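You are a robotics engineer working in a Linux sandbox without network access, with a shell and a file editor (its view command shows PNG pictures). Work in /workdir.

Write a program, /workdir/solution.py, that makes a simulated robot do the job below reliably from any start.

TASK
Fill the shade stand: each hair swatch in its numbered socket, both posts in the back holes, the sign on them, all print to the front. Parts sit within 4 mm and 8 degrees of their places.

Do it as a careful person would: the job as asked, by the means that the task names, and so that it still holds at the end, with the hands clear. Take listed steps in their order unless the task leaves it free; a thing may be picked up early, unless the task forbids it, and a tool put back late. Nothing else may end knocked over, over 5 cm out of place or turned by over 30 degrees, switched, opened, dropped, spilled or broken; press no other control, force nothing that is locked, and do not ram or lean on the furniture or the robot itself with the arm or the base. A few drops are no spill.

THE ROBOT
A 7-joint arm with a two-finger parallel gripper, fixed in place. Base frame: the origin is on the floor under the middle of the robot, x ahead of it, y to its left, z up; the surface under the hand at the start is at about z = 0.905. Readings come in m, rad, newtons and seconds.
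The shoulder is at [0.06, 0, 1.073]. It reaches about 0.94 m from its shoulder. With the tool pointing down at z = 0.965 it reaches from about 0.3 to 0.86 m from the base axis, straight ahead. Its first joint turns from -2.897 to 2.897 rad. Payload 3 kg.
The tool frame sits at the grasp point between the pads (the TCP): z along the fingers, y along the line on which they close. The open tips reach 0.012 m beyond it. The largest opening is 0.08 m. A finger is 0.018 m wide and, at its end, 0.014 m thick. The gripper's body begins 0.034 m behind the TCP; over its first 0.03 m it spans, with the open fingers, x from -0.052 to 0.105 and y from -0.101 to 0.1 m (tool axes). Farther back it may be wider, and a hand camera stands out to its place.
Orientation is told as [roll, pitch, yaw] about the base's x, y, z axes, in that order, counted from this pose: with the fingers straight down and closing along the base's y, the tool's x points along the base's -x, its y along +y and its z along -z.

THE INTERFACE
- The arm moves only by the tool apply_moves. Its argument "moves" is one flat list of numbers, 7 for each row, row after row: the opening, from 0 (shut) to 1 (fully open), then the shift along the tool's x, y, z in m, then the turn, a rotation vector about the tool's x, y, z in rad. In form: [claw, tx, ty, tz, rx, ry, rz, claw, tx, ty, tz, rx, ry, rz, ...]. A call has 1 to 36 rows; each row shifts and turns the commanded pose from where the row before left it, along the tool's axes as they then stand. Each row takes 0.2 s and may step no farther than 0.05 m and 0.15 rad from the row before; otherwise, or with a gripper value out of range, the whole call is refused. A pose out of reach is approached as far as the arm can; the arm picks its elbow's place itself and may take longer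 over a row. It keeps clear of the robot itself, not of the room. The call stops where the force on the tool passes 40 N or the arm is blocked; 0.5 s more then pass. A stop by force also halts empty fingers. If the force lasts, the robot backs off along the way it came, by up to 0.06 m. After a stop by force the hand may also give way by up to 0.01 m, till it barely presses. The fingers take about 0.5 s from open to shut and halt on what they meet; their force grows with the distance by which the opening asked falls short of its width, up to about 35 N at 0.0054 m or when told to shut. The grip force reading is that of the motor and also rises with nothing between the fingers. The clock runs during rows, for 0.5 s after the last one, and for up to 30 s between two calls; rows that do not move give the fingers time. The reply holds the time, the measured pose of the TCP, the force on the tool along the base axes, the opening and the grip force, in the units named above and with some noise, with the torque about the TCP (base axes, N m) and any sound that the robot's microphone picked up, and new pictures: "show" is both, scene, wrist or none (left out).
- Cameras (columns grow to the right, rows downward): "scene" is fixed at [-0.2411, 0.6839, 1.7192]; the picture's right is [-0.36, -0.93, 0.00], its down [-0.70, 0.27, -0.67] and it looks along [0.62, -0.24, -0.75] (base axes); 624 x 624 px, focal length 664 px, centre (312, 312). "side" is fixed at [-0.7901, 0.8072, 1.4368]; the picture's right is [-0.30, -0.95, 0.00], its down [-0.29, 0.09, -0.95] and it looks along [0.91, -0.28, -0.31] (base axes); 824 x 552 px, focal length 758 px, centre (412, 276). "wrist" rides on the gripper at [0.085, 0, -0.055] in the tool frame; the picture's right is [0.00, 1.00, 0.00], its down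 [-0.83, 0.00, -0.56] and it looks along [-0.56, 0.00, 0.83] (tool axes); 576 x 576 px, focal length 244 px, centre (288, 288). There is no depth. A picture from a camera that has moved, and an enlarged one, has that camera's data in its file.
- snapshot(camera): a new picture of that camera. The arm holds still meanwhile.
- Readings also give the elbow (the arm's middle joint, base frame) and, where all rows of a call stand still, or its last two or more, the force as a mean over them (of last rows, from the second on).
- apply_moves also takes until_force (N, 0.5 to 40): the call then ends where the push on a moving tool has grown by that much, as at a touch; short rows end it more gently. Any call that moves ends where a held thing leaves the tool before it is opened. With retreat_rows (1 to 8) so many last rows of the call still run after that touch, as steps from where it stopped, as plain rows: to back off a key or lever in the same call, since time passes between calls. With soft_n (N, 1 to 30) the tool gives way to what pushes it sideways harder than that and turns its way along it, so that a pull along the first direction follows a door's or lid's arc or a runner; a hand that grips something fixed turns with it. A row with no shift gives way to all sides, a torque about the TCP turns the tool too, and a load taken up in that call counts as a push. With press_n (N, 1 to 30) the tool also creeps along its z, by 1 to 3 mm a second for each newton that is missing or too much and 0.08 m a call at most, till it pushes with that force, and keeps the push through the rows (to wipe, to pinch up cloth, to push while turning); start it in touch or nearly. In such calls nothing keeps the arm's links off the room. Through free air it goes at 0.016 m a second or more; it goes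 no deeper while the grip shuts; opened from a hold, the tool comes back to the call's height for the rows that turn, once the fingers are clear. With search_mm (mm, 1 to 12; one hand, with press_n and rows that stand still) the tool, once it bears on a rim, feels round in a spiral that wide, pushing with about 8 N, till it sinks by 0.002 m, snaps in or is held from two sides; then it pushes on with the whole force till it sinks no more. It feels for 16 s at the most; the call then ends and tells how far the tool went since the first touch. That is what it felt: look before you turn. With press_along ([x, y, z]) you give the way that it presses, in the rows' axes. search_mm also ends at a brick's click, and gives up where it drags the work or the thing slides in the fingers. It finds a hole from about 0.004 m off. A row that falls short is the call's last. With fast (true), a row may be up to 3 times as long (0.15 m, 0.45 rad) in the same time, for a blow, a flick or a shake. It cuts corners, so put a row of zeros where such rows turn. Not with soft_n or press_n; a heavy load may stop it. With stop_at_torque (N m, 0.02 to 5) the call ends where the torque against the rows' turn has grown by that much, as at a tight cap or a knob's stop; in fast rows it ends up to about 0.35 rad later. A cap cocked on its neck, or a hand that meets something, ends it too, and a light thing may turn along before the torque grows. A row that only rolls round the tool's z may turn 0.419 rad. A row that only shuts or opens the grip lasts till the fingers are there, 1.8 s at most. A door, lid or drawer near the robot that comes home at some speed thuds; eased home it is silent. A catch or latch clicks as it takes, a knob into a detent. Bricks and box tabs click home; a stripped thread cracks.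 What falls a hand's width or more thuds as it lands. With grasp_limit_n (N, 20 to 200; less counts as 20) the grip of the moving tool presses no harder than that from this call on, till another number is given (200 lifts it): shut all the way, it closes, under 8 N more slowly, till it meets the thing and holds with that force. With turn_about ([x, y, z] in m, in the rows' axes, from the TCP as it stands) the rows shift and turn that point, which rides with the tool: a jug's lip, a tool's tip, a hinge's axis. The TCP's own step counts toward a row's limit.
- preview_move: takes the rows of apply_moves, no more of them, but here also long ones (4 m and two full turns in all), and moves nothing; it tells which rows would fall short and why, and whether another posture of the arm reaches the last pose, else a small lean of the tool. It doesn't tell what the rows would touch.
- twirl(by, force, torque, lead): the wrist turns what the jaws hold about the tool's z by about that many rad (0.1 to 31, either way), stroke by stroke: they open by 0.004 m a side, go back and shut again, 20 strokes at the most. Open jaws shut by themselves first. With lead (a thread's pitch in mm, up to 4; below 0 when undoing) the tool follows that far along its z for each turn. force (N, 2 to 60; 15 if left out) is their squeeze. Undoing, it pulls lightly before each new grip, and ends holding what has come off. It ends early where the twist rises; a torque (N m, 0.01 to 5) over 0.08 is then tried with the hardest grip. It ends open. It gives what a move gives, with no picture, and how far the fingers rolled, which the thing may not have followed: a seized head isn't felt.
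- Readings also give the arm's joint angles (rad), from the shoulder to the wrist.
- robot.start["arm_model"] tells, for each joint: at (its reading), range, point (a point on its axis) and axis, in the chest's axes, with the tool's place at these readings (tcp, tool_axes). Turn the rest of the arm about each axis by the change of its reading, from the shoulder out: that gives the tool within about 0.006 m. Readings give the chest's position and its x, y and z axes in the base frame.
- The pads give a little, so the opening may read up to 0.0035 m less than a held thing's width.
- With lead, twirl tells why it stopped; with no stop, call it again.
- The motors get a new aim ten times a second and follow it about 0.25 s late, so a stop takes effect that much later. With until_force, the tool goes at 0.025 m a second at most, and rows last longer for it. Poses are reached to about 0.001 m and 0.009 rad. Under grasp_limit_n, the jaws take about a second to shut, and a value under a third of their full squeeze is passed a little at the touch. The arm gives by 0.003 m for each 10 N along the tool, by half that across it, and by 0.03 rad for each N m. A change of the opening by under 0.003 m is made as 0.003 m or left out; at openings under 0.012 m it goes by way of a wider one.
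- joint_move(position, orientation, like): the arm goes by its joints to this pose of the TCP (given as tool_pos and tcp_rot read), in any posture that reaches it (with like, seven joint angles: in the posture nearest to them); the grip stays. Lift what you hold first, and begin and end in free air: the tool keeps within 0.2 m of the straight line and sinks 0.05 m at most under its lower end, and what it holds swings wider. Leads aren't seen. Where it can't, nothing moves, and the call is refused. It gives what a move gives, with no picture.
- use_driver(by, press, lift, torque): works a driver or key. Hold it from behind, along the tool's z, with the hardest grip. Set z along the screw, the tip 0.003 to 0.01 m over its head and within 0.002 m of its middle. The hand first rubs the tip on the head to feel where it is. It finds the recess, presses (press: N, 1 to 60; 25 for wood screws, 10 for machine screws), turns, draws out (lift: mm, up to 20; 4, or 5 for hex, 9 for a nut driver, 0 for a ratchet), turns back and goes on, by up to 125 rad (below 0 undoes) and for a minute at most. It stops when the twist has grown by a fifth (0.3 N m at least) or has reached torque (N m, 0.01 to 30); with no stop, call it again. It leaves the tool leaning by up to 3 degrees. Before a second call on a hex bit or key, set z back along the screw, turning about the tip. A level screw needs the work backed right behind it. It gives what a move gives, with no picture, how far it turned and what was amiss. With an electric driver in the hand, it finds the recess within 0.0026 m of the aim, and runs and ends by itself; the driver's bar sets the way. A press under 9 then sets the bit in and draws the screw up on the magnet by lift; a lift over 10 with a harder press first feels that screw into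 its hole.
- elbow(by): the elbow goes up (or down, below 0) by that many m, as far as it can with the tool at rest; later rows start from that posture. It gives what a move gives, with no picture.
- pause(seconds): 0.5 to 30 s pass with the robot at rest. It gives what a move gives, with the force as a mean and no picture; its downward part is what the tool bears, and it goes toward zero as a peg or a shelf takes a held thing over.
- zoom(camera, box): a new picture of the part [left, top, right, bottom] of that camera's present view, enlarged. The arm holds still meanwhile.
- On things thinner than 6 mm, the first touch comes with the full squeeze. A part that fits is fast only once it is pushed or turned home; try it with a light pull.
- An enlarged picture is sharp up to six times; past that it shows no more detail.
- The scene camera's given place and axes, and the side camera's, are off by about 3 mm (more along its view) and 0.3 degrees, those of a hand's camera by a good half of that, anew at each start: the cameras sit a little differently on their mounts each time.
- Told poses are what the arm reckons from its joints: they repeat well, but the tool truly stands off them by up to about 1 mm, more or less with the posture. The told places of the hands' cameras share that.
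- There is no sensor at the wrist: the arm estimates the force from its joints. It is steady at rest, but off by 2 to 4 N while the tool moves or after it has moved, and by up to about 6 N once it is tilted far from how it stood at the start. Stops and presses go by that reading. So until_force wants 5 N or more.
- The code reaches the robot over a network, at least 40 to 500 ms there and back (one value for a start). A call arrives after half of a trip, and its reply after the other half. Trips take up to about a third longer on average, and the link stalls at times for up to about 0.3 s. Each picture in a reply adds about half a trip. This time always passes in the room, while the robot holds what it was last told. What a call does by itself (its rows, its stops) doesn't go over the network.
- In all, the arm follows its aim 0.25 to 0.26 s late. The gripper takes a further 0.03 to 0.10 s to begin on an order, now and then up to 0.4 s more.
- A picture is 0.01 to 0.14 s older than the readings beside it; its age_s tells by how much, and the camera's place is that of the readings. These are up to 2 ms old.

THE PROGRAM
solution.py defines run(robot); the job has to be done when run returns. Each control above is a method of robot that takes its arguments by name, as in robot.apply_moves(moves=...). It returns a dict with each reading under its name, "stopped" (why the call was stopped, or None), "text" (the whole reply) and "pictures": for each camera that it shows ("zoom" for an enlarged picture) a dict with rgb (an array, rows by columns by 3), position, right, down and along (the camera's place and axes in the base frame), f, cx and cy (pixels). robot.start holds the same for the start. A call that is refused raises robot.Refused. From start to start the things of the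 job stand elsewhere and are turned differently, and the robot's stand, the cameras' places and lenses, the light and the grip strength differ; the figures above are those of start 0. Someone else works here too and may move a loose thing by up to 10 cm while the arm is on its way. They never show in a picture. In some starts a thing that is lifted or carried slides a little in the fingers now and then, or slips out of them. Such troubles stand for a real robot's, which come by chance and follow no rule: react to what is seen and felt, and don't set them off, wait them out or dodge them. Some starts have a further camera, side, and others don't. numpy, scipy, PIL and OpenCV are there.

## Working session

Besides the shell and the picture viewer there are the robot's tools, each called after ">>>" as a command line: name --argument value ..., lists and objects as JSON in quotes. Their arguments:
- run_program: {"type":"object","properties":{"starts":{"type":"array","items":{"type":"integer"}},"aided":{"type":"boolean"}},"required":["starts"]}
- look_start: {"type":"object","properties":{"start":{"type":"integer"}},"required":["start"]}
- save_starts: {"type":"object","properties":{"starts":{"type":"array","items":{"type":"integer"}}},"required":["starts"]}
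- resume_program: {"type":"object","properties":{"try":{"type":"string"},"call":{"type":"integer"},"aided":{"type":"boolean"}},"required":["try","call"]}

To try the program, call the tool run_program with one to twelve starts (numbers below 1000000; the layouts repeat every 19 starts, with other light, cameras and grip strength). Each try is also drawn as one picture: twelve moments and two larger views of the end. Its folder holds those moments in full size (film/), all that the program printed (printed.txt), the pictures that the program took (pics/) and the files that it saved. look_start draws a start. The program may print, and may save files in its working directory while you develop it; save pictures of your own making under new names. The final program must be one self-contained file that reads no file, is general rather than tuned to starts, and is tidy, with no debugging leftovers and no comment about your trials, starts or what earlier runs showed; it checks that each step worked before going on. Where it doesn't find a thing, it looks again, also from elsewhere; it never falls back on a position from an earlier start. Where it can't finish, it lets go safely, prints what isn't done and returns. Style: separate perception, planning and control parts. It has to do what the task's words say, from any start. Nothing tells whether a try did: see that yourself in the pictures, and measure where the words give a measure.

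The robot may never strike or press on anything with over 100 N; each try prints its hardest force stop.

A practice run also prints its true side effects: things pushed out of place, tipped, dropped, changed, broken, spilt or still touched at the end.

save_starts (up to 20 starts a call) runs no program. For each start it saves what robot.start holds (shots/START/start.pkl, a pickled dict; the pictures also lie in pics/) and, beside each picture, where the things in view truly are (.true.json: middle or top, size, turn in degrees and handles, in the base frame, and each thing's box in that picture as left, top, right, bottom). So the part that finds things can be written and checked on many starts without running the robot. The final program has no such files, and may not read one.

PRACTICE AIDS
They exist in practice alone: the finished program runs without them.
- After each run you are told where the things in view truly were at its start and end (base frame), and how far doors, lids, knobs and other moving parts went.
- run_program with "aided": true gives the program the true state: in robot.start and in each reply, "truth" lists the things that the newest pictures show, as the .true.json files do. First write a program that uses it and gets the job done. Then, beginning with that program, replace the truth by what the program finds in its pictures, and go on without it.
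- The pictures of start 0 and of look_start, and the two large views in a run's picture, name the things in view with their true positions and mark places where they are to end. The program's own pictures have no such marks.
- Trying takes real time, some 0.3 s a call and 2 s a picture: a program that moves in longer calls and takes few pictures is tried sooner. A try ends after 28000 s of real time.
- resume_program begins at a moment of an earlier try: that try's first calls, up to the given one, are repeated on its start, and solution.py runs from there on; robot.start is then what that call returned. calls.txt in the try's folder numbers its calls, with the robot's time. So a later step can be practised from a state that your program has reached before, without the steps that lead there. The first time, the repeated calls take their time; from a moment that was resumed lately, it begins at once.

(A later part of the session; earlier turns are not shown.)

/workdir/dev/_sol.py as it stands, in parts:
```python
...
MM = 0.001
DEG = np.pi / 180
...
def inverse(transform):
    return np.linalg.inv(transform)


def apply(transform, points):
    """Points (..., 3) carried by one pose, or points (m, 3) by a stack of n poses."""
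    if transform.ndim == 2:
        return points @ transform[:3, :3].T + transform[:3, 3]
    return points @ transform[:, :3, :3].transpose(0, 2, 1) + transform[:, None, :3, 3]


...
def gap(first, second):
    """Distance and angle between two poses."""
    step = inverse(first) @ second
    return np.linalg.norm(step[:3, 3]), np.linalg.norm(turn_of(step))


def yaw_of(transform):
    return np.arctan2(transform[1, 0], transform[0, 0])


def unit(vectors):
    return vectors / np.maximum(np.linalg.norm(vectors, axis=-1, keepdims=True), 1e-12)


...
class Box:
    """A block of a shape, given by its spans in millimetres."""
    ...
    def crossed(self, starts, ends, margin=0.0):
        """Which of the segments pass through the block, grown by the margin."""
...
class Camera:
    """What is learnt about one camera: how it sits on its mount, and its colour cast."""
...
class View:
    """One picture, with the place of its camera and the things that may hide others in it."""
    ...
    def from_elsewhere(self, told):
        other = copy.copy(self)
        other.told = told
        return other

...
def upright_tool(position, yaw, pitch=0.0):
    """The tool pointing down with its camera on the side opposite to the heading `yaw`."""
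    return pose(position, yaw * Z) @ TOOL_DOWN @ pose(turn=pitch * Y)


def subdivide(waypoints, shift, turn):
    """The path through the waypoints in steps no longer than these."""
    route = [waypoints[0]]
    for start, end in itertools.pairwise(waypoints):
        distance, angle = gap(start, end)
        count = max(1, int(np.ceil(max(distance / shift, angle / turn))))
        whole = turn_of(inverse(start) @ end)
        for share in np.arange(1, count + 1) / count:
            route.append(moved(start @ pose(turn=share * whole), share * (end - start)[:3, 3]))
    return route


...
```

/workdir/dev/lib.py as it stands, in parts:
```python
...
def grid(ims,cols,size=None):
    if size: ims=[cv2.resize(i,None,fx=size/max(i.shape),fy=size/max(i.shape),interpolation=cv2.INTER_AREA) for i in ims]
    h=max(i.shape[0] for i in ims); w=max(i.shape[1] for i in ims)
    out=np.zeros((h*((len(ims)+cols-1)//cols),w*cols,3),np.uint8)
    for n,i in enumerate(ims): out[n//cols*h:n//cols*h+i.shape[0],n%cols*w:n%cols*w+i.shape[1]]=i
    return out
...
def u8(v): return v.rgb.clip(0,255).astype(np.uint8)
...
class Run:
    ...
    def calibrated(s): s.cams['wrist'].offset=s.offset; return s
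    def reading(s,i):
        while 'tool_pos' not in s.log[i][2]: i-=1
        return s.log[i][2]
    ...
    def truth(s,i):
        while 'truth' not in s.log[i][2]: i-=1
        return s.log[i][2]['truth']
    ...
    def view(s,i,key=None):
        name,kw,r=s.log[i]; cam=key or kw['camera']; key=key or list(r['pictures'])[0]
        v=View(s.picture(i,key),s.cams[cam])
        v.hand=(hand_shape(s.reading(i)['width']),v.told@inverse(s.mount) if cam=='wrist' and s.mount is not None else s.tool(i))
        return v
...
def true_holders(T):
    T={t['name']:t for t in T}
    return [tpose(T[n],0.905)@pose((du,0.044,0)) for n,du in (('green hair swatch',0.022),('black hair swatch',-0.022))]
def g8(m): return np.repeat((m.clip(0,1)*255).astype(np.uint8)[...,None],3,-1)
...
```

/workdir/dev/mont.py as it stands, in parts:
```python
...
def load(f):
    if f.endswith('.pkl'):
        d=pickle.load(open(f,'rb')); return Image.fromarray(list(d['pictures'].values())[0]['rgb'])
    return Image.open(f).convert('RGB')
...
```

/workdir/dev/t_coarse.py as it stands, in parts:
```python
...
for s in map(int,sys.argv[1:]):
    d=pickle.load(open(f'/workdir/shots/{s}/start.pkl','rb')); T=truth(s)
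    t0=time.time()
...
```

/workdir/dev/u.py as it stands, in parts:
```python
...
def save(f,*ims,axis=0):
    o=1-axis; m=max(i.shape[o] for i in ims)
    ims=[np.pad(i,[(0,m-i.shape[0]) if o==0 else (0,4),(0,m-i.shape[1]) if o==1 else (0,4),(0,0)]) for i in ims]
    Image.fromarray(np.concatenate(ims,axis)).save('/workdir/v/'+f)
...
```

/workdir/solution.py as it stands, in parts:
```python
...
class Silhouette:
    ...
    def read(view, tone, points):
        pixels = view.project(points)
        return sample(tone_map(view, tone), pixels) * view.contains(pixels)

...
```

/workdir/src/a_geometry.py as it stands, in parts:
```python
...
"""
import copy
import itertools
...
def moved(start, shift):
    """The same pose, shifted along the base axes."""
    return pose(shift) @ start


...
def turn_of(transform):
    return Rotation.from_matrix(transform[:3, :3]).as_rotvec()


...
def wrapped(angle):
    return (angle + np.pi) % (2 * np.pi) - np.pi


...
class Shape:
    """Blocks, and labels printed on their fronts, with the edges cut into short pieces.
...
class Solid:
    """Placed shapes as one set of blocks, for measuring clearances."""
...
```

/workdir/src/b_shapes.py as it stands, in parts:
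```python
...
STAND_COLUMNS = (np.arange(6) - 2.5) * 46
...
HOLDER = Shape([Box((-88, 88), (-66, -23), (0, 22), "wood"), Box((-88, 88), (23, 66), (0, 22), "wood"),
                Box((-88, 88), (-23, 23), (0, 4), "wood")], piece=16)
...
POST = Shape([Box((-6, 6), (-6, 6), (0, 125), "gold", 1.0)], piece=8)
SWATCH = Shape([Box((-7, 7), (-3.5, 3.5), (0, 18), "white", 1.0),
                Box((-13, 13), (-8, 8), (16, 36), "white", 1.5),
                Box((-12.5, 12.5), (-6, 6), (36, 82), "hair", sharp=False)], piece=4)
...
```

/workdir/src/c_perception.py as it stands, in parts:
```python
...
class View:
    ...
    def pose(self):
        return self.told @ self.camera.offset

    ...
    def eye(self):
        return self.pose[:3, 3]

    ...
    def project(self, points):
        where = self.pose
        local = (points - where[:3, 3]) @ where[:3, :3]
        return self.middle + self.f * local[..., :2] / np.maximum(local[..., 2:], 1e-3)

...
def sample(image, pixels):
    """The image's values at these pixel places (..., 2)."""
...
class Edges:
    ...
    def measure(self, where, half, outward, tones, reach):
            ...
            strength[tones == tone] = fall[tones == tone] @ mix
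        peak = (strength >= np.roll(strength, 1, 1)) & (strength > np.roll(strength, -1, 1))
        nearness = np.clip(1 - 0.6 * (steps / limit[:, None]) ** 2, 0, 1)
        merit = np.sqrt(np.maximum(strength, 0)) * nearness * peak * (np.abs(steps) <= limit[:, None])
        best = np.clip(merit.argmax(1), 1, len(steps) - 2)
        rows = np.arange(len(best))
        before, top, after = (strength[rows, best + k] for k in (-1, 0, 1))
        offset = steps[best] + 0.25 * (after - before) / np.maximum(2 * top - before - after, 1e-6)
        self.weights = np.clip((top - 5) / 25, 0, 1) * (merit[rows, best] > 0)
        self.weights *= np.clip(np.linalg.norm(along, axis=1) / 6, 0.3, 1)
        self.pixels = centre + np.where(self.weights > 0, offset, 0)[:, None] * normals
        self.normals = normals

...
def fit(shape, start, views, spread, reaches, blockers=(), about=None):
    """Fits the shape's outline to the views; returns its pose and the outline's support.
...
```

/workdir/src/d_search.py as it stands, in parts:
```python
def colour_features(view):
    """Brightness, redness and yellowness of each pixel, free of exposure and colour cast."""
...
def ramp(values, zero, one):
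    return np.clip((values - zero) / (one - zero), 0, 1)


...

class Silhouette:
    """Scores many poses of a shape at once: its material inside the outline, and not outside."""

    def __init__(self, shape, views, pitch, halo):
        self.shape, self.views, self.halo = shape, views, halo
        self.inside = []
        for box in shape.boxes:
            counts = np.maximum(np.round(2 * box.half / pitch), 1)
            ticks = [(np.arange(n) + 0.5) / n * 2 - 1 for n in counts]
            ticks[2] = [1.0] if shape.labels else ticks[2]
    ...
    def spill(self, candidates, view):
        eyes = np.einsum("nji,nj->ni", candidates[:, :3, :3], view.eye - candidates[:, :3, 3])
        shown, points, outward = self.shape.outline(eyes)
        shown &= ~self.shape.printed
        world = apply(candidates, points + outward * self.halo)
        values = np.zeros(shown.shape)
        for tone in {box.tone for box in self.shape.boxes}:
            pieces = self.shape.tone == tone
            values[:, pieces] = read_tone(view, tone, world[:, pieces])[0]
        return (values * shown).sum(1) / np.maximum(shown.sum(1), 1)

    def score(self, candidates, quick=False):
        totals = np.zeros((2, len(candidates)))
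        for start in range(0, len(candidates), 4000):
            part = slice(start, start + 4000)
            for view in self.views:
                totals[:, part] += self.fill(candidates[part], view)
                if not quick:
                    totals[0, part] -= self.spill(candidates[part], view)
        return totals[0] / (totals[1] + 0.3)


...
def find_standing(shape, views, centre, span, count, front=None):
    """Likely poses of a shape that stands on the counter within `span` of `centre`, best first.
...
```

View /workdir/v/a.png

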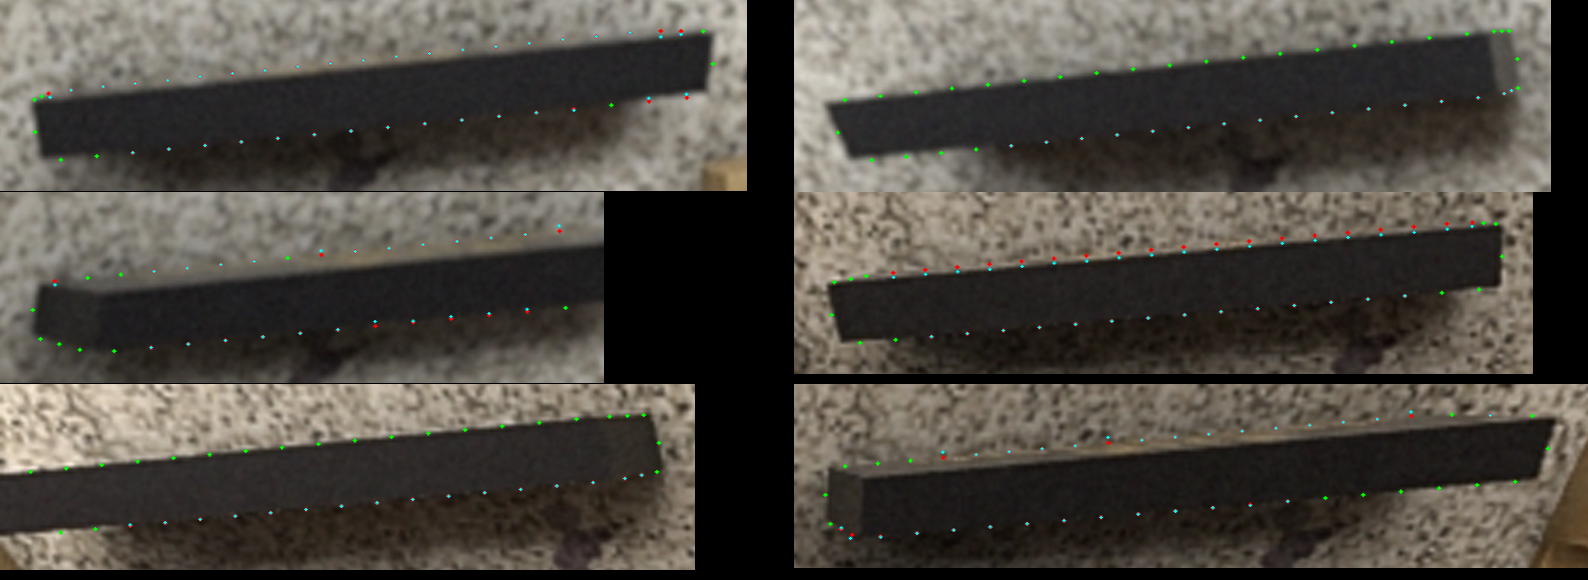

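```bash
cd /workdir; python - <<'EOF'
p='src/c_perception.py'; s=open(p).read()
s=s.replace('''        self.weights = np.clip((top - 5) / 25, 0, 1) * (merit[rows, best] > 0)
''','''        floor = 1.5 + 0.025 * profile[rows, best].mean(-1)
        self.weights = np.clip((top / floor - 1) / 5, 0, 1) * (merit[rows, best] > 0)
''')
open(p,'w').write(s)
p='src/d_search.py'; s=open(p).read()
s=s.replace("totals[0, part] -= self.spill(","totals[0, part] -= SPILL * self.spill(").replace("class Silhouette:","SPILL=1\nclass Silhouette:")
open(p,'w').write(s)
EOF
cat > src/e_print.py <<'EOF'
def face_picture(view, where, across, up, size, pitch=0.25 * MM):
    """The grey picture of a flat patch around the origin of `where`, seen square on."""
    columns, rows = (np.arange(-length / 2, length / 2, pitch) for length in size)
    points = columns[None, :, None] * across - rows[:, None, None] * up
    return sample(view.rgb, view.project(apply(where, points))).mean(-1)


def front_picture(view, kind, where):
    face = kind.face
    return face_picture(view, where @ pose(face.centre), X, Z, 2 * face.half[::2])


def bears_print(picture):
    low, high = np.percentile(cv2.GaussianBlur(picture, (0, 0), 1.5), (4, 96))
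    return high - low > 0.4 * high + 10


def glyph(picture, dark):
    """The print in a picture as a unit vector that is free of its place, size and contrast."""
    ink = cv2.GaussianBlur(picture, (0, 0), 1.0) * (-1 if dark else 1)
    ground, full = np.percentile(ink, (35, 97))
    ink = ramp(ink, ground + 0.25 * (full - ground), full).astype(np.float32)
    moments = cv2.moments(ink)
    centre = np.array([moments["m10"], moments["m01"]]) / moments["m00"]
    spread = np.sqrt(np.array([moments["mu20"], moments["mu02"]]) / moments["m00"])
    ticks = np.linspace(-2.3, 2.3, 32)
    even = sample(ink, np.stack(np.meshgrid(ticks, ticks), -1) * spread + centre + 0.5)
    even = cv2.GaussianBlur(even, (0, 0), 1.0).ravel()
    return unit(even - even.mean())


def socket_numerals(view, stand):
    """The numeral that is printed in front of each socket of the stand."""
    return [glyph(face_picture(view, stand @ pose(spot), X, Y, (22 * MM, 15 * MM)), dark=False)
            for spot in NUMERALS]


def match_numbers(fronts, numerals):
    """For each picture of a clip's front, the socket whose numeral is printed on it."""
    likeness = np.array([glyph(front, dark=True) for front in fronts]) @ np.array(numerals).T
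    clips, sockets = linear_sum_assignment(-likeness)
    return {clip: (socket, likeness[clip, socket]) for clip, socket in zip(clips, sockets)}


EOF
cat >> src/b_shapes.py <<'EOF'
NUMERALS = np.array([(x, y, z) for y, z in ((-50.5, 30), (-2.8, 60)) for x in STAND_COLUMNS]) * MM
EOF
cd dev; cat > k8.py <<'EOF'
from lib import *
def err(W,T):
    D=inverse(T)@W; return f'[{D[0,3]/MM:.0f} {D[1,3]/MM:.0f} {yaw_of(D)/DEG:.0f}]'
for s in (0,2,5,14):
    R=Run(f'007_start{s}').calibrated(); tops=[R.view(i) for i in R.shots[:3]]; st=R.stand
    TH=true_holders(R.truth(0))
    for S.SPILL in (1,2,4):
        hs=find_standing(HOLDER,tops,st[:3,3],0.6,5,yaw_of(st)); o=''
        for W in hs:
            k=np.argmin([gap(W,T)[0] for T in TH]); o+=f' {k}'+err(W,TH[k])
        print(s,S.SPILL,o)
EOF
python k8.py
cat > k10.py <<'EOF'
from lib import *
import types
kind=types.SimpleNamespace(face=Box((-11,11),(-8,-8),(17.5,34.5)))
NUM={(0,-66,-45):5,(0,-22,-45):12,(0,22,-45):2,(0,66,-45):9,(0,-22,45):4,(0,22,45):7,(1,-66,-45):10,(1,-22,-45):6,(1,22,-45):1,(1,66,-45):8,(1,-22,45):3,(1,22,45):11}
rows=[]
for s in (0,2,5,14):
    R=Run(f'007_start{s}').calibrated(); st=R.stand; TH=true_holders(R.truth(0)); F={}
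    for k in (0,1):
        vs=[R.view(i) for i in R.shots[9+2*k:11+2*k]]; T=TH[k].copy(); T[2,3]=st[2,3]
        H,_=fit(HOLDER,T,vs,(10,10,0,0,0,5),(4,2,1),[(SWATCH,T@pose(np.array((u,v,6))*MM)) for u in (-66,-22,22,66) for v in (-44,44)])
        o=''
        for v in (-45,45):
            for u in (-66,-22,22,66):
                P,sup=fit(SWATCH,H@pose(np.array((u,v,6))*MM),vs,(1,1,0.5,1,1,2),(2,1),[(HOLDER,H)]); Q,sup2=fit(POST,H@pose(np.array((u,v,5))*MM),vs,(1,1,0.5,1,1,2),(2,1),[(HOLDER,H)])
                o+=f' {sup:.2f}/{sup2:.2f}'
                if (k,u,v) in NUM: F[NUM[k,u,v]]=front_picture(vs[1],kind,P)
        print(s,k,o)
    v=R.view(R.shots[4]); N=socket_numerals(v,st); G=np.array([glyph(F[n],True) for n in range(1,13)]); M=G@np.array(N).T
    print(np.diag(M).round(2),(np.diag(M)-(M-np.eye(12)).max(1)).round(2),all(bears_print(f) for f in F.values()))
    rows+=[g8(F[n]/255) for n in range(1,13)]+[g8(face_picture(v,st@pose(p),X,Y,(22*MM,15*MM))/255) for p in NUMERALS]
save('a.png',grid(rows,12))
EOF
python k10.py
```

```text
0 1  0[3 2 1] 1[-4 -2 -7] 1[1 -19 0] 1[-30 -4 -90] 1[-29 -4 90]
0 2  0[1 -0 0]
0 4 
2 1  1[1 -19 0] 0[1 -1 3] 1[-6 -5 -9] 1[29 -19 -1] 1[-30 -3 -90]
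2 2  1[1 -19 1] 0[1 -0 2]
2 4 
5 1  0[2 -0 1] 0[30 -4 -90] 1[0 22 -2] 1[-26 -6 -90] 0[23 18 83]
5 2 
5 4 
14 1  1[-6 -6 -6] 0[3 -3 1] 1[-31 -6 87] 1[-24 2 -3] 1[-30 -5 -89]
14 2  1[-7 -6 -6]
14 4 
0 0  0.81/0.38 1.00/0.43 1.00/0.41 0.96/0.46 0.08/1.00 1.00/0.35 0.92/0.58 0.04/0.27
0 1  1.00/0.30 1.00/0.39 1.00/0.34 1.00/0.48 0.00/0.24 0.96/0.37 0.89/0.35 0.00/0.96
[0.73 0.81 0.71 0.88 0.75 0.67 0.82 0.84 0.84 0.88 0.93 0.9 ] [0.18 0.16 0.14 0.31 0.08 0.02 0.15 0.06 0.12 0.21 0.13 0.14] True
2 0  1.00/0.48 1.00/0.48 1.00/0.46 1.00/0.41 0.00/0.98 1.00/0.45 1.00/0.51 0.04/0.18
2 1  1.00/0.44 1.00/0.39 0.97/0.37 1.00/0.54 0.00/0.35 1.00/0.57 0.88/0.49 0.00/0.98
[0.73 0.84 0.94 0.86 0.83 0.82 0.87 0.88 0.91 0.94 0.94 0.93] [0.2  0.14 0.2  0.37 0.09 0.06 0.22 0.15 0.15 0.21 0.16 0.14] True
5 0  1.00/0.42 1.00/0.40 1.00/0.44 1.00/0.52 0.04/1.00 1.00/0.51 0.88/0.41 0.00/0.29
5 1  1.00/0.41 1.00/0.43 1.00/0.42 1.00/0.50 0.04/0.16 0.96/0.53 0.85/0.55 0.04/0.98
[0.9  0.65 0.93 0.9  0.83 0.83 0.86 0.93 0.85 0.96 0.96 0.95] [0.21 0.13 0.18 0.36 0.07 0.06 0.21 0.16 0.17 0.23 0.17 0.14] True
14 0  0.90/0.46 0.91/0.53 0.94/0.55 0.96/0.66 0.15/0.98 0.93/0.49 0.97/0.59 0.03/0.33
14 1  1.00/0.48 1.00/0.52 0.97/0.38 1.00/0.63 0.04/0.16 0.93/0.41 0.96/0.47 0.00/0.98
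[0.88 0.81 0.93 0.91 0.8  0.75 0.84 0.89 0.9  0.89 0.93 0.92] [0.21 0.15 0.2  0.38 0.08 0.06 0.19 0.11 0.15 0.23 0.15 0.13] True
```

View /workdir/v/a.png

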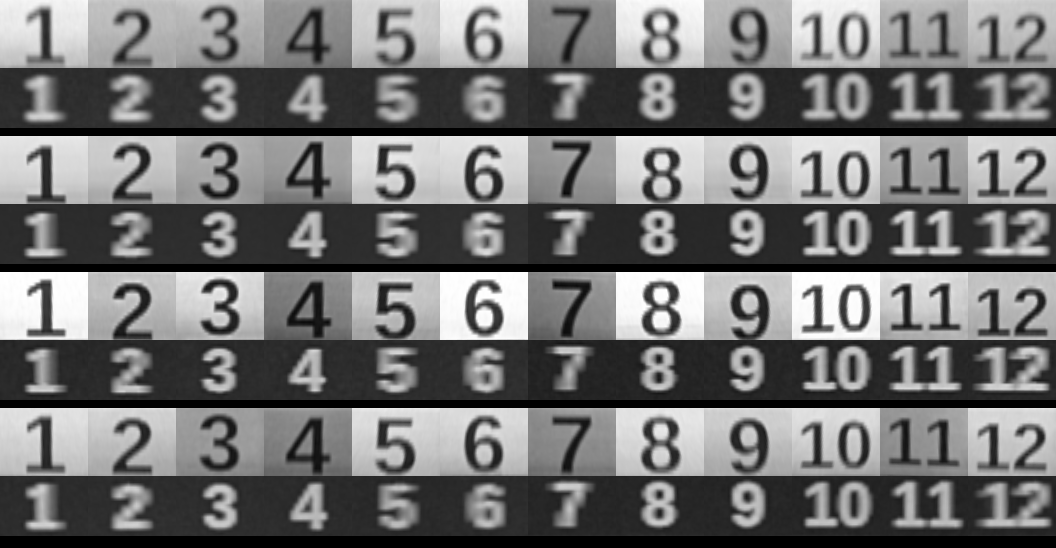

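```bash
cd /workdir; python - <<'EOF'
p='src/d_search.py'; s=open(p).read()
s=s.replace('''        shown &= ~self.shape.printed
        world = apply(candidates, points + outward * self.halo)
''','''        shown &= ~self.shape.printed
        beside = points + outward * self.halo
        for box in self.shape.boxes:
            shown &= ~box.crossed(eyes[:, None], 2 * beside - eyes[:, None])
        world = apply(candidates, beside)
''')
open(p,'w').write(s)
EOF
cd dev; time python k8.py; cat > k11.py <<'EOF'
from lib import *
R=Run('007_start2').calibrated()
save('a.png',*[cv2.resize(u8(R.view(R.shots[i]))[130:450],None,fx=2,fy=2) for i in (3,4)])
for i in R.shots[3:9]: print(R.log[i][2]['pictures']['zoom']['f'],R.log[i][2]['pictures']['zoom']['age_s'])
EOF
python k11.py
```

```text
0 1  1[-1 3 -1] 0[2 2 1] 1[-0 33 1] 1[-30 -4 -90] 1[-30 -4 90]
0 2  1[-1 3 -1] 0[2 2 1] 1[-0 33 1] 1[-32 -4 -90] 1[-30 15 88]
0 4  1[0 2 -2] 0[2 2 1] 1[-0 33 1] 0[9 47 -11] 0[34 16 -90]
2 1  1[-2 3 0] 0[3 3 1] 1[-3 30 3] 1[-31 -3 -89] 1[-16 -8 -17]
2 2  1[-2 3 -0] 0[3 3 0] 1[-4 30 3] 1[-32 -3 -90] 0[35 16 -89]
2 4  1[-2 3 -1] 0[3 3 1] 1[-2 32 3] 1[-0 -20 1] 1[-32 -3 -90]
5 1  0[-2 2 -0] 1[-2 0 -1] 1[-5 26 3] 0[1 30 -1] 0[29 -5 -90]
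5 2  0[-2 2 -0] 1[-3 -0 -1] 1[-4 26 3] 0[2 30 -1] 0[35 -3 -89]
5 4  0[-1 2 0] 1[-1 -0 0] 0[36 -3 91] 0[36 -4 -89] 1[-5 25 3]
14 1  0[-2 1 -0] 1[-2 3 -0] 0[0 27 -3] 1[-9 -10 -11] 0[10 -9 12]
14 2  0[-2 1 -1] 1[-2 3 0] 0[-0 28 -3] 1[-35 14 90] 0[32 -6 89]
14 4  0[-2 1 -1] 1[-2 3 -0] 0[-0 27 -3] 1[-35 15 90] 0[32 -6 89]
439.5 0.046
476.8 0.039
405.3 0.047
396.2 0.044
470.4 0.029
392.9 0.045
real	1m37.193s
user	1m30.150s
sys	0m6.569s
```

View /workdir/v/a.png

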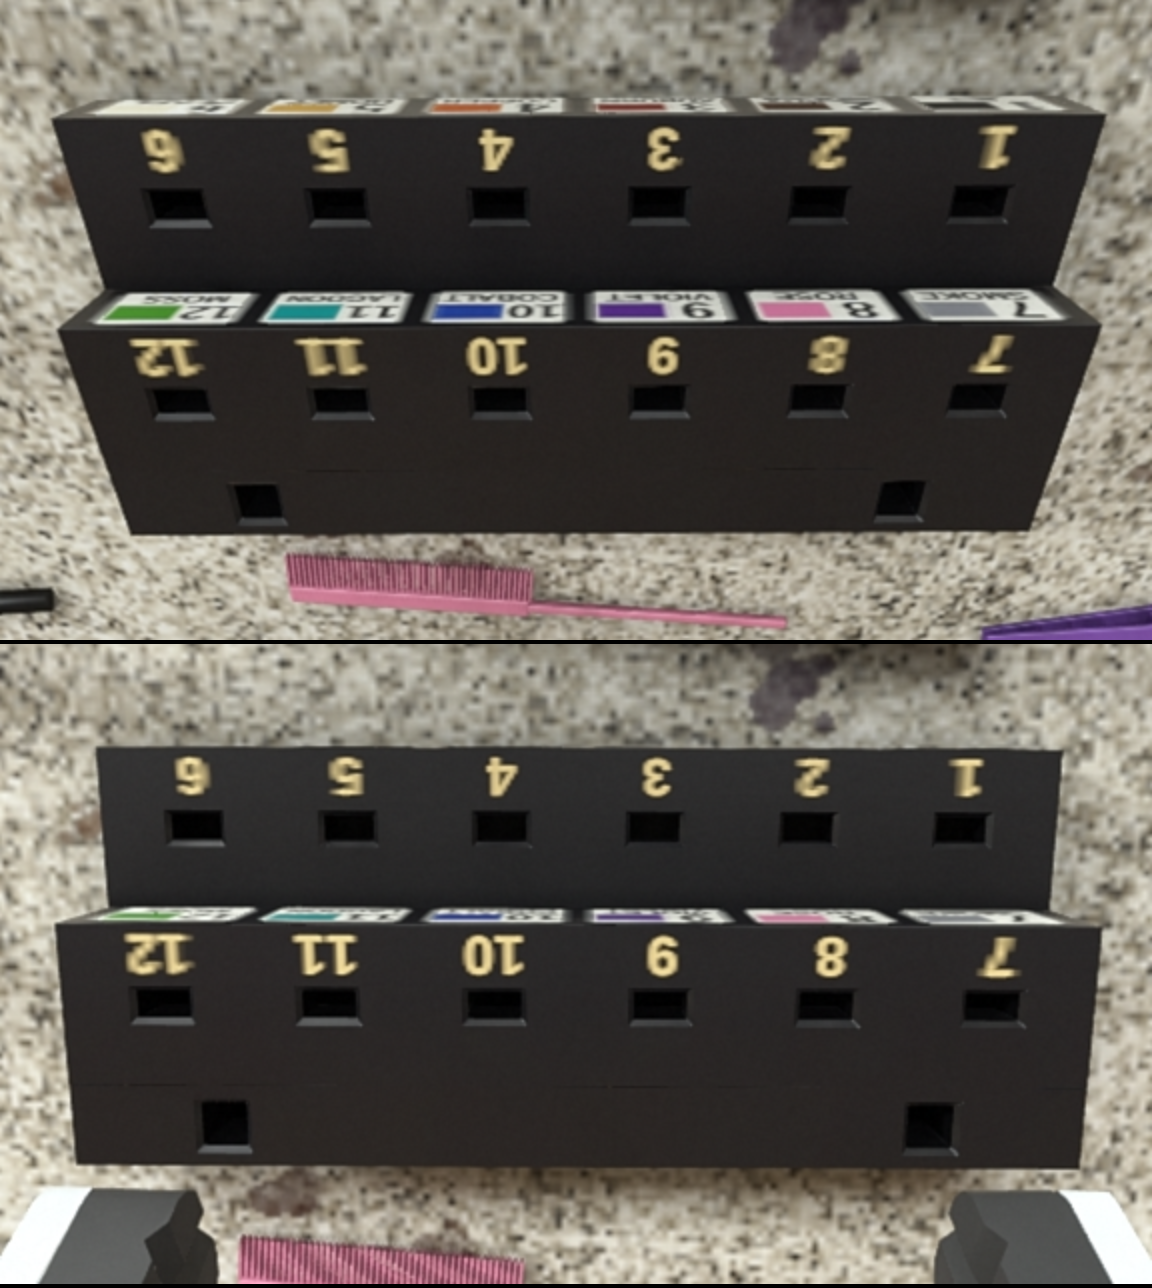

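```bash
cd /workdir; python - <<'EOF'
import pickle
print({tuple(pickle.load(open(f'/workdir/shots/{s}/start.pkl','rb'))['chest position']) for s in range(19)})
p='src/d_search.py'; s=open(p).read()
s=s.replace("SPILL * ","").replace("SPILL=1\n","")
open(p,'w').write(s)
p='src/e_print.py'; s=open(p).read()
a=s.index('def socket_numerals'); b=s.index('def match_numbers')
s=s[:a]+'''def socket_numerals(views, stand):
    """The numeral in front of each socket of the stand, from the view most nearly above it."""
    numerals = []
    for spot in NUMERALS:
        where = stand @ pose(spot)
        view = min(views, key=lambda view: np.linalg.norm(view.eye - where[:3, 3]))
        numerals.append(glyph(face_picture(view, where, X, Y, (22 * MM, 15 * MM)), dark=False))
    return numerals


'''+s[b:]
open(p,'w').write(s)
EOF
cat > src/b_shapes.py <<'EOF'
class Kind:
    """What all parts of one sort have in common; lengths are given in millimetres.

    depth: how far it goes into or onto its mate; heights: where it may be gripped, best first;
    widths: its thickness there for each turn of the hand (degrees); lead: how far off its middle,
    towards the camera, it is held; face: where its print is; alike: moves that leave it the same;
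    eyes: from where, beside its middle, to look at it.
    """

    def __init__(self, name, shape, depth, heights, widths, eyes, lead=0, face=None, alike=(np.eye(4),)):
        self.name, self.shape, self.face, self.alike = name, shape, face, alike
        self.depth, self.heights, self.lead = depth * MM, np.array(heights) * MM, lead * MM
        self.widths = {turn * DEG: width * MM for turn, width in widths.items()}
        self.eyes = np.array(eyes) * MM


def hand_shape(opening):
    """The hand in the tool frame, with its fingers this far apart."""
    return hand_in_millimetres(round(opening / MM))


@functools.cache
def hand_in_millimetres(opening):
    half = opening / 2
    boxes = [Box((-21, 21), (-103, 103), (-120, -36)), Box((-53, -29), (-18, 18), (-88, -49)),
             Box((76, 111), (-13, 13), (-88, -52)), Box((20, 85), (-7, 7), (-105, -72)),
             Box((-46, 46), (-92, 106), (-260, -112))]
    for side in (-1, 1):
        boxes += [Box((-9, 9), sorted((side * half, side * (half + 14.5))), (-10, 10.5)),
                  Box((-11, 11), sorted((side * (half + 8), side * (half + 27))), (-36, -10))]
    return Shape(boxes, piece=1000)


# Every thing has x to its right, y to its back and z up, with its print facing -y.
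COLUMNS = (np.arange(6) - 2.5) * 46
STAND = Shape(
    [Box((-143, 143), (-59, -11), (0, 30), "dark"), Box((-143, 143), (-11, 59), (0, 60), "dark")],
    [Box((x - 19.3, x + 19.3), (-11.6, -11.6), (35, 57.7), "white") for x in COLUMNS], piece=16)
HOLDER = Shape([Box((-88, 88), (-66, -23), (0, 22), "wood"), Box((-88, 88), (23, 66), (0, 22), "wood"),
                Box((-88, 88), (-23, 23), (0, 4), "wood")], piece=16)
# In the stand's frame: the counter, and the room that is left to the salon's things behind it.
ROOM = Shape([Box((-900, 900), (-260, 600), (-100, 0)), Box((-900, 900), (175, 600), (0, 100)),
              Box((-900, 900), (290, 600), (0, 400))], piece=1000)

SWATCH = Kind(
    "swatch",
    Shape([Box((-7, 7), (-3.5, 3.5), (0, 18), "white", 1.0), Box((-13, 13), (-8, 8), (16, 36), "white", 1.5),
           Box((-12.5, 12.5), (-6, 6), (36, 82), "hair", sharp=False)], piece=4),
    depth=16, heights=(70, 60, 50), widths={180: 12, 0: 12, 90: 25, 270: 25}, eyes=[(25, -60, 160)],
    face=Box((-11, 11), (-8, -8), (17.5, 34.5)))
POST = Kind(
    "post", Shape([Box((-6, 6), (-6, 6), (0, 125), "gold", 0.7)], piece=8),
    depth=24, heights=(111, 95, 80, 62), widths={180: 12, 0: 12, 90: 12, 270: 12}, eyes=[(70, -70, 170)],
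    alike=[pose(turn=quarter * 90 * DEG * Z) @ flip
           for flip in (np.eye(4), pose(125 * MM * Z, np.pi * X)) for quarter in range(4)])
SIGN = Kind(
    "sign", Shape([Box((-125, 125), (-11, 11), (0, 50), "dark")], piece=10),
    depth=20, heights=(35,), widths={180: 22, 0: 22}, eyes=[(0, 0, 240)], lead=40,
    face=Box((-100, 100), (-11, -11), (8, 42)))

# Where the feet of the parts go, in the frames of the stand and of a holder.
SOCKETS = np.array([(x, y, z) for y, z in ((-35, 14), (12.1, 44)) for x in COLUMNS]) * MM
NUMERALS = np.array([(x, y, z) for y, z in ((-50.5, 30), (-2.8, 60)) for x in COLUMNS]) * MM
POST_HOLES = np.array([(-100, 47.1, 36), (100, 47.1, 36)]) * MM
SIGN_SEAT = np.array([0, 47.1, 141]) * MM
SLOTS = np.array([(x, y, 5.5) for y in (-45, 45) for x in (-66, -22, 22, 66)]) * MM


class Part:
    """A thing to be placed: where it is believed to be (None if lost), and where it belongs."""

    def __init__(self, kind, where):
        self.kind, self.shape, self.name = kind, kind.shape, kind.name
        self.pose, self.last_seen = where, where
        self.place = None
        self.placed = False


class Scene:
    """What is known of the things on the counter."""

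    def __init__(self):
        self.stand = None
        self.holders, self.parts = [], []

    def things(self, but=None):
        fixtures = [(STAND, self.stand)] + [(HOLDER, holder) for holder in self.holders]
        return fixtures + [(part.shape, part.pose) for part in self.parts
                           if part is not but and part.pose is not None]

    def solid(self, but=None):
        return Solid([(ROOM, self.stand)] + self.things(but))

    def of_kind(self, kind):
        return [part for part in self.parts if part.kind is kind]


EOF
sed -i 's/^import copy$/import copy\nimport functools/' src/a_geometry.py
cat > src/h_plan.py <<'EOF'
# ======================================================================================
# Planning
# ======================================================================================

TOOL_DOWN = pose(turn=np.pi * Y)
SHOULDER = np.array([0.06, 0, 1.073])
ROLL_MIDDLE, ROLL_FREEDOM = -45 * DEG, 145 * DEG
STEEPEST_LEAN = 56 * DEG


def upright_tool(position, yaw, pitch=0.0):
    """The tool pointing down with its camera on the side opposite to the heading `yaw`."""
    return pose(position, yaw * Z) @ TOOL_DOWN @ pose(turn=pitch * Y)


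def lean_of(tool):
    return np.arccos(np.clip(-tool[2, 2], -1, 1))


def bearing_of(tool):
    flange = tool[:3, 3] - 0.207 * tool[:3, 2] - SHOULDER
    return np.arctan2(flange[1], flange[0])


def roll_of(tool):
    """About how far the last joint stands from the middle of its range."""
    turn = tool @ TOOL_DOWN
    heading = np.arctan2(turn[1, 0] - turn[0, 1], turn[0, 0] + turn[1, 1])
    return wrapped(bearing_of(tool) - heading - ROLL_MIDDLE)


def within_reach(tool):
    axis = tool[:3, 2]
    inward = SHOULDER - (tool[:3, 3] - 0.207 * axis)
    stretch = np.linalg.norm(inward - 0.088 * unit(inward - axis * (inward @ axis)))
    return 0.28 < stretch < 0.702 and lean_of(tool) < STEEPEST_LEAN and abs(roll_of(tool)) < ROLL_FREEDOM


def between(start, end, share):
    turned = start @ pose(turn=share * turn_of(inverse(start) @ end))
    return moved(turned, share * (end - start)[:3, 3])


def subdivide(waypoints, shift, turn):
    """The path through the waypoints in steps no longer than these."""
    path = [waypoints[0]]
    for start, end in itertools.pairwise(waypoints):
        distance, angle = gap(start, end)
        count = int(np.ceil(max(distance / shift, angle / turn) - 1e-6))
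        path += [between(start, end, (step + 1) / count) for step in range(count)]
    return path


def halfway(start, end):
    """The pose between the two for which the last joint takes the way that its range allows."""
    turn = bearing_of(end) - roll_of(end) - bearing_of(start) + roll_of(start)
    first, second = start.copy(), end.copy()
    first[:3, :3] = pose(turn=turn / 2 * Z)[:3, :3] @ start[:3, :3]
    second[:3, :3] = pose(turn=-turn / 2 * Z)[:3, :3] @ end[:3, :3]
    return between(first, second, 0.5)


def clearance(load, tool, solid):
    """The gap between the solid and the shapes that ride with the tool."""
    return Solid([(shape, tool @ where) for shape, where in load]).clearance(solid)


def bare_hand(opening):
    return [(hand_shape(opening), np.eye(4))]


def route(start, goal, load, solid, margin):
    """The lowest way up, across and down that keeps the margin; None if it is out of reach."""
    for height in min(start[2, 3], goal[2, 3]) + np.arange(0, 0.3, 0.008):
        up, over = (moved(end, Z * max(height - end[2, 3], 0)) for end in (start, goal))
        if not all(within_reach(end) for end in (up, over) if end[2, 3] > start[2, 3] + MM):
            return None
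        across = [up, halfway(up, over), over]
        if all(clearance(load, tool, solid) >= margin for tool in across) and all(
                clearance(load, tool, solid) >= margin for tool in subdivide(across, 15 * MM, 0.1)):
            return across + [goal]
    return None


def viewing_poses(eye, target, heading, mount, opening, solid):
    """Poses of the tool that show the target from near the eye, the most fitting first."""
    inward = unit((SHOULDER - eye) * (1, 1, 0))
    options = itertools.product((0, 30, 60, 100, 150), (0, 30, 70), (0, -45, 45, -90, 90, -135, 135, 180),
                                (0, -12, 12, -24, 24, -36))
    for nearer, higher, turn, pitch in sorted(
            options, key=lambda o: o[0] / 15 + o[1] / 20 + abs(o[2]) / 40 + abs(o[3]) / 12):
        tool = upright_tool((0, 0, 0), heading + turn * DEG, pitch * DEG)
        tool = moved(tool, eye + (nearer * inward + higher * Z) * MM - apply(tool, mount[:3, 3]))
        right, down, ahead = apply(inverse(tool @ mount), target)
        in_sight = abs(right) < 0.7 * ahead and -0.9 * ahead < down < 0.12 * ahead
        if in_sight and within_reach(tool) and clearance(bare_hand(opening), tool, solid) > 25 * MM:
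            yield tool


class Grip:
    """A way to hold a part: its pose in the tool frame, its width, and how unhandy that is."""

    def __init__(self, held, width, cost):
        self.held, self.width, self.cost = held, width, cost

    def tool_for(self, where):
        return where @ inverse(self.held)

    def opening_for(self, where, solid, margin):
        """The widest useful opening that leaves the hand clear with the part there, or None."""
        tool = self.tool_for(where)
        for play in np.array([24, 16, 10, 6]) * MM:
            if clearance(bare_hand(self.width + play), tool, solid) >= margin:
                return self.width + play
        return None


@functools.cache
def grips_of(kind):
    grips = []
    for (rank, height), (turn, width), pitch, back in itertools.product(
            enumerate(kind.heights), kind.widths.items(), range(-30, 136, 5), (0, 4, 7, 10)):
        spot = apply(pose(turn=turn * Z), np.array([-kind.lead, 0, height]))
        tool = upright_tool(spot, turn, -pitch * DEG) @ pose(-back * MM * Z)
        cost = abs(pitch) / 10 + 1.5 * rank + back / 2 + 4 * (abs(np.sin(turn)) > 0.5)
        grips.append(Grip(inverse(tool), width, cost))
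    return grips


class Goal:
    """A pose to set a part down in, and how deep it sinks into its mate on the way there."""

    def __init__(self, where, depth, final=False):
        self.pose, self.depth, self.final = where, depth, final


def goal_ranks(scene, part):
    """Lists of goals for the part, the most wanted list first."""
    yield [Goal(part.place @ same, part.kind.depth, final=True) for same in part.kind.alike]


def carrying_route(part, grip, start, goal, solid, margin):
    """The way from the tool pose `start` to the goal, or None if the part cannot be put there."""
    put = grip.tool_for(goal.pose)
    if not within_reach(put) or not grip.opening_for(goal.pose, solid, margin):
        return None
    return route(start, put, bare_hand(grip.width) + [(part.shape, grip.held)], solid, 12 * MM)


def approach_of(tool):
    """Where the last stretch to a grip begins: above it, in the plane between the fingers."""
    return moved(tool, 35 * MM * unit(Z - tool[:3, 1] * tool[2, 1]))


def transfers(scene, part):
    """Grips with which the part can be taken and brought to a goal, the best first."""
    solid = scene.solid(but=part)
    takes = [(grip, grip.tool_for(part.pose)) for grip in grips_of(part.kind)]
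    takes = sorted(((grip, take) for grip, take in takes if within_reach(take)),
                   key=lambda pair: pair[0].cost + abs(roll_of(pair[1])) / (40 * DEG))
    for goals in goal_ranks(scene, part):
        for margin in np.array([7, 3, 1]) * MM:
            for grip, take in takes:
                opening = grip.opening_for(part.pose, solid, margin)
                if not opening or not within_reach(moved(approach_of(take), 15 * MM * Z)):
                    continue
                ways = ((goal, carrying_route(part, grip, take, goal, solid, margin)) for goal in goals)
                goal, way = next((pair for pair in ways if pair[1]), (None, None))
                if way:
                    yield grip, opening, goal, way


EOF
cat > src/m_arm.py <<'EOF'
# ======================================================================================
# Control
# ======================================================================================

FULL_OPENING = 0.08
CRUISE, CARRY, CREEP = 40 * MM, 20 * MM, 4 * MM  # path per row


class Setback(Exception):
    """A step did not work."""


class Arm:
    """Moves the tool to poses in the base frame and keeps the latest readings."""

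    def __init__(self, robot):
        self.robot, self.reading = robot, robot.start
        self.opening = min(self.width, FULL_OPENING)

    @property
    def tool(self):
        turn = Rotation.from_euler("xyz", self.reading["tcp_rot"]).as_rotvec()
        return pose(self.reading["tool_pos"], turn) @ TOOL_DOWN

    @property
    def width(self):
        return self.reading["width"]

    def rows(self, path):
        steps = [inverse(start) @ end for start, end in itertools.pairwise(path)]
        return np.ravel([[self.opening / FULL_OPENING, *step[:3, 3], *turn_of(step)] for step in steps]).tolist()

    def send(self, path, **guard):
        self.reading = self.robot.apply_moves(moves=self.rows(path), **guard)
        return self.reading["stopped"]

    def can_follow(self, waypoints):
        path = subdivide([self.tool] + list(waypoints), 0.25, 0.8)
        return len(path) < 2 or "would fall short" not in self.robot.preview_move(moves=self.rows(path))

    def follow(self, waypoints, step=CRUISE, **guard):
        """Goes through the waypoints; tells whether it got to the last one."""
        path = subdivide([self.tool] + list(waypoints), step, 0.04 + 2.4 * step)
        for first in range(0, len(path) - 1, 36):
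            part = path[first:first + 37]
            stopped = self.send(part, **guard)
            distance, angle = gap(self.tool, part[-1])
            if stopped or distance > 5 * MM or angle > 0.05:
                return False
        return True

    def set_opening(self, opening):
        self.opening = opening
        self.send([self.tool] * 2)

    def feel_in(self, way, force):
        """Presses along `way` while feeling round for the hole."""
        along = (way @ self.tool[:3, :3]).tolist()
        self.send([self.tool] * 7, press_n=force, search_mm=3, press_along=along)


class Eyes:
    """Takes pictures and turns them into views."""

    def __init__(self, robot, arm):
        self.robot, self.arm = robot, arm
        self.cameras = {name: Camera() for name in robot.start["pictures"]}
        self.first = {name: View(picture, self.cameras[name])
                      for name, picture in robot.start["pictures"].items()}
        self.mount = inverse(arm.tool) @ self.first["wrist"].told
        for view in self.first.values():
            colour_features(view)

    def look(self, at=None, margin=15, name="wrist"):
        """A new view; with points `at`, one that is enlarged to just show them."""
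        whole = self.first[name]
        if at is None:
            picture = self.robot.snapshot(camera=name)["pictures"][name]
        else:
            if name == "wrist":
                whole = whole.from_elsewhere(self.arm.tool @ self.mount)
            picture = self.robot.zoom(camera=name, box=zoom_box(whole, at, margin))["pictures"]["zoom"]
        view = View(picture, self.cameras[name])
        tool = view.told @ inverse(self.mount) if name == "wrist" else self.arm.tool
        view.hand = (hand_shape(self.arm.width), tool)
        return view


def zoom_box(view, points, margin):
    pixels = np.clip(view.project(points), 0, view.size)
    low, high = pixels.min(0) - margin, pixels.max(0) + margin
    size = view.size * np.clip(((high - low) / view.size).max(), 1 / 6, 1)
    corner = np.clip((low + high - size) / 2, 0, view.size - size)
    return [int(round(value)) for value in (*corner, *(corner + size))]


EOF
cd dev; python - <<'EOF'
from lib import *
t=upright_tool((0,0,0),0,-30*DEG); print(t.round(2), apply(t,np.array([0.085,0,-0.055])))
g=grips_of(SWATCH); print(len(g))
for x in g:
    if abs(x.cost-4.5)<1e-6 and x.width<0.02: print(apply(x.held,np.zeros(3))); break
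print(roll_of(pose([0.4658, 0.2339, 1.1543],(0,0,2.355))@TOOL_DOWN)+ROLL_MIDDLE)
EOF
```

```text
{(0.0, -0.0, 1.073), (-0.0, 0.0001, 1.073), (0.0002, 0.0001, 1.0732), (-0.0001, 0.0002, 1.0731), (0.0, 0.0002, 1.0728), (-0.0002, 0.0001, 1.0729), (-0.0001, -0.0, 1.0729), (-0.0, -0.0002, 1.0731), (-0.0, -0.0001, 1.0731), (-0.0002, 0.0002, 1.073), (-0.0002, 0.0, 1.0729), (0.0, -0.0001, 1.073), (-0.0001, 0.0001, 1.0729), (-0.0, 0.0002, 1.0731), (0.0, -0.0, 1.0728), (-0.0001, -0.0001, 1.073), (0.0, 0.0, 1.0729)}
[[-0.87  0.    0.5   0.  ]
 [ 0.    1.    0.    0.  ]
 [-0.5   0.   -0.87  0.  ]
 [ 0.    0.    0.    1.  ]] [-0.101  0.     0.005]
1632
[-0.03   0.     0.067]
-1.8321199907074863
```

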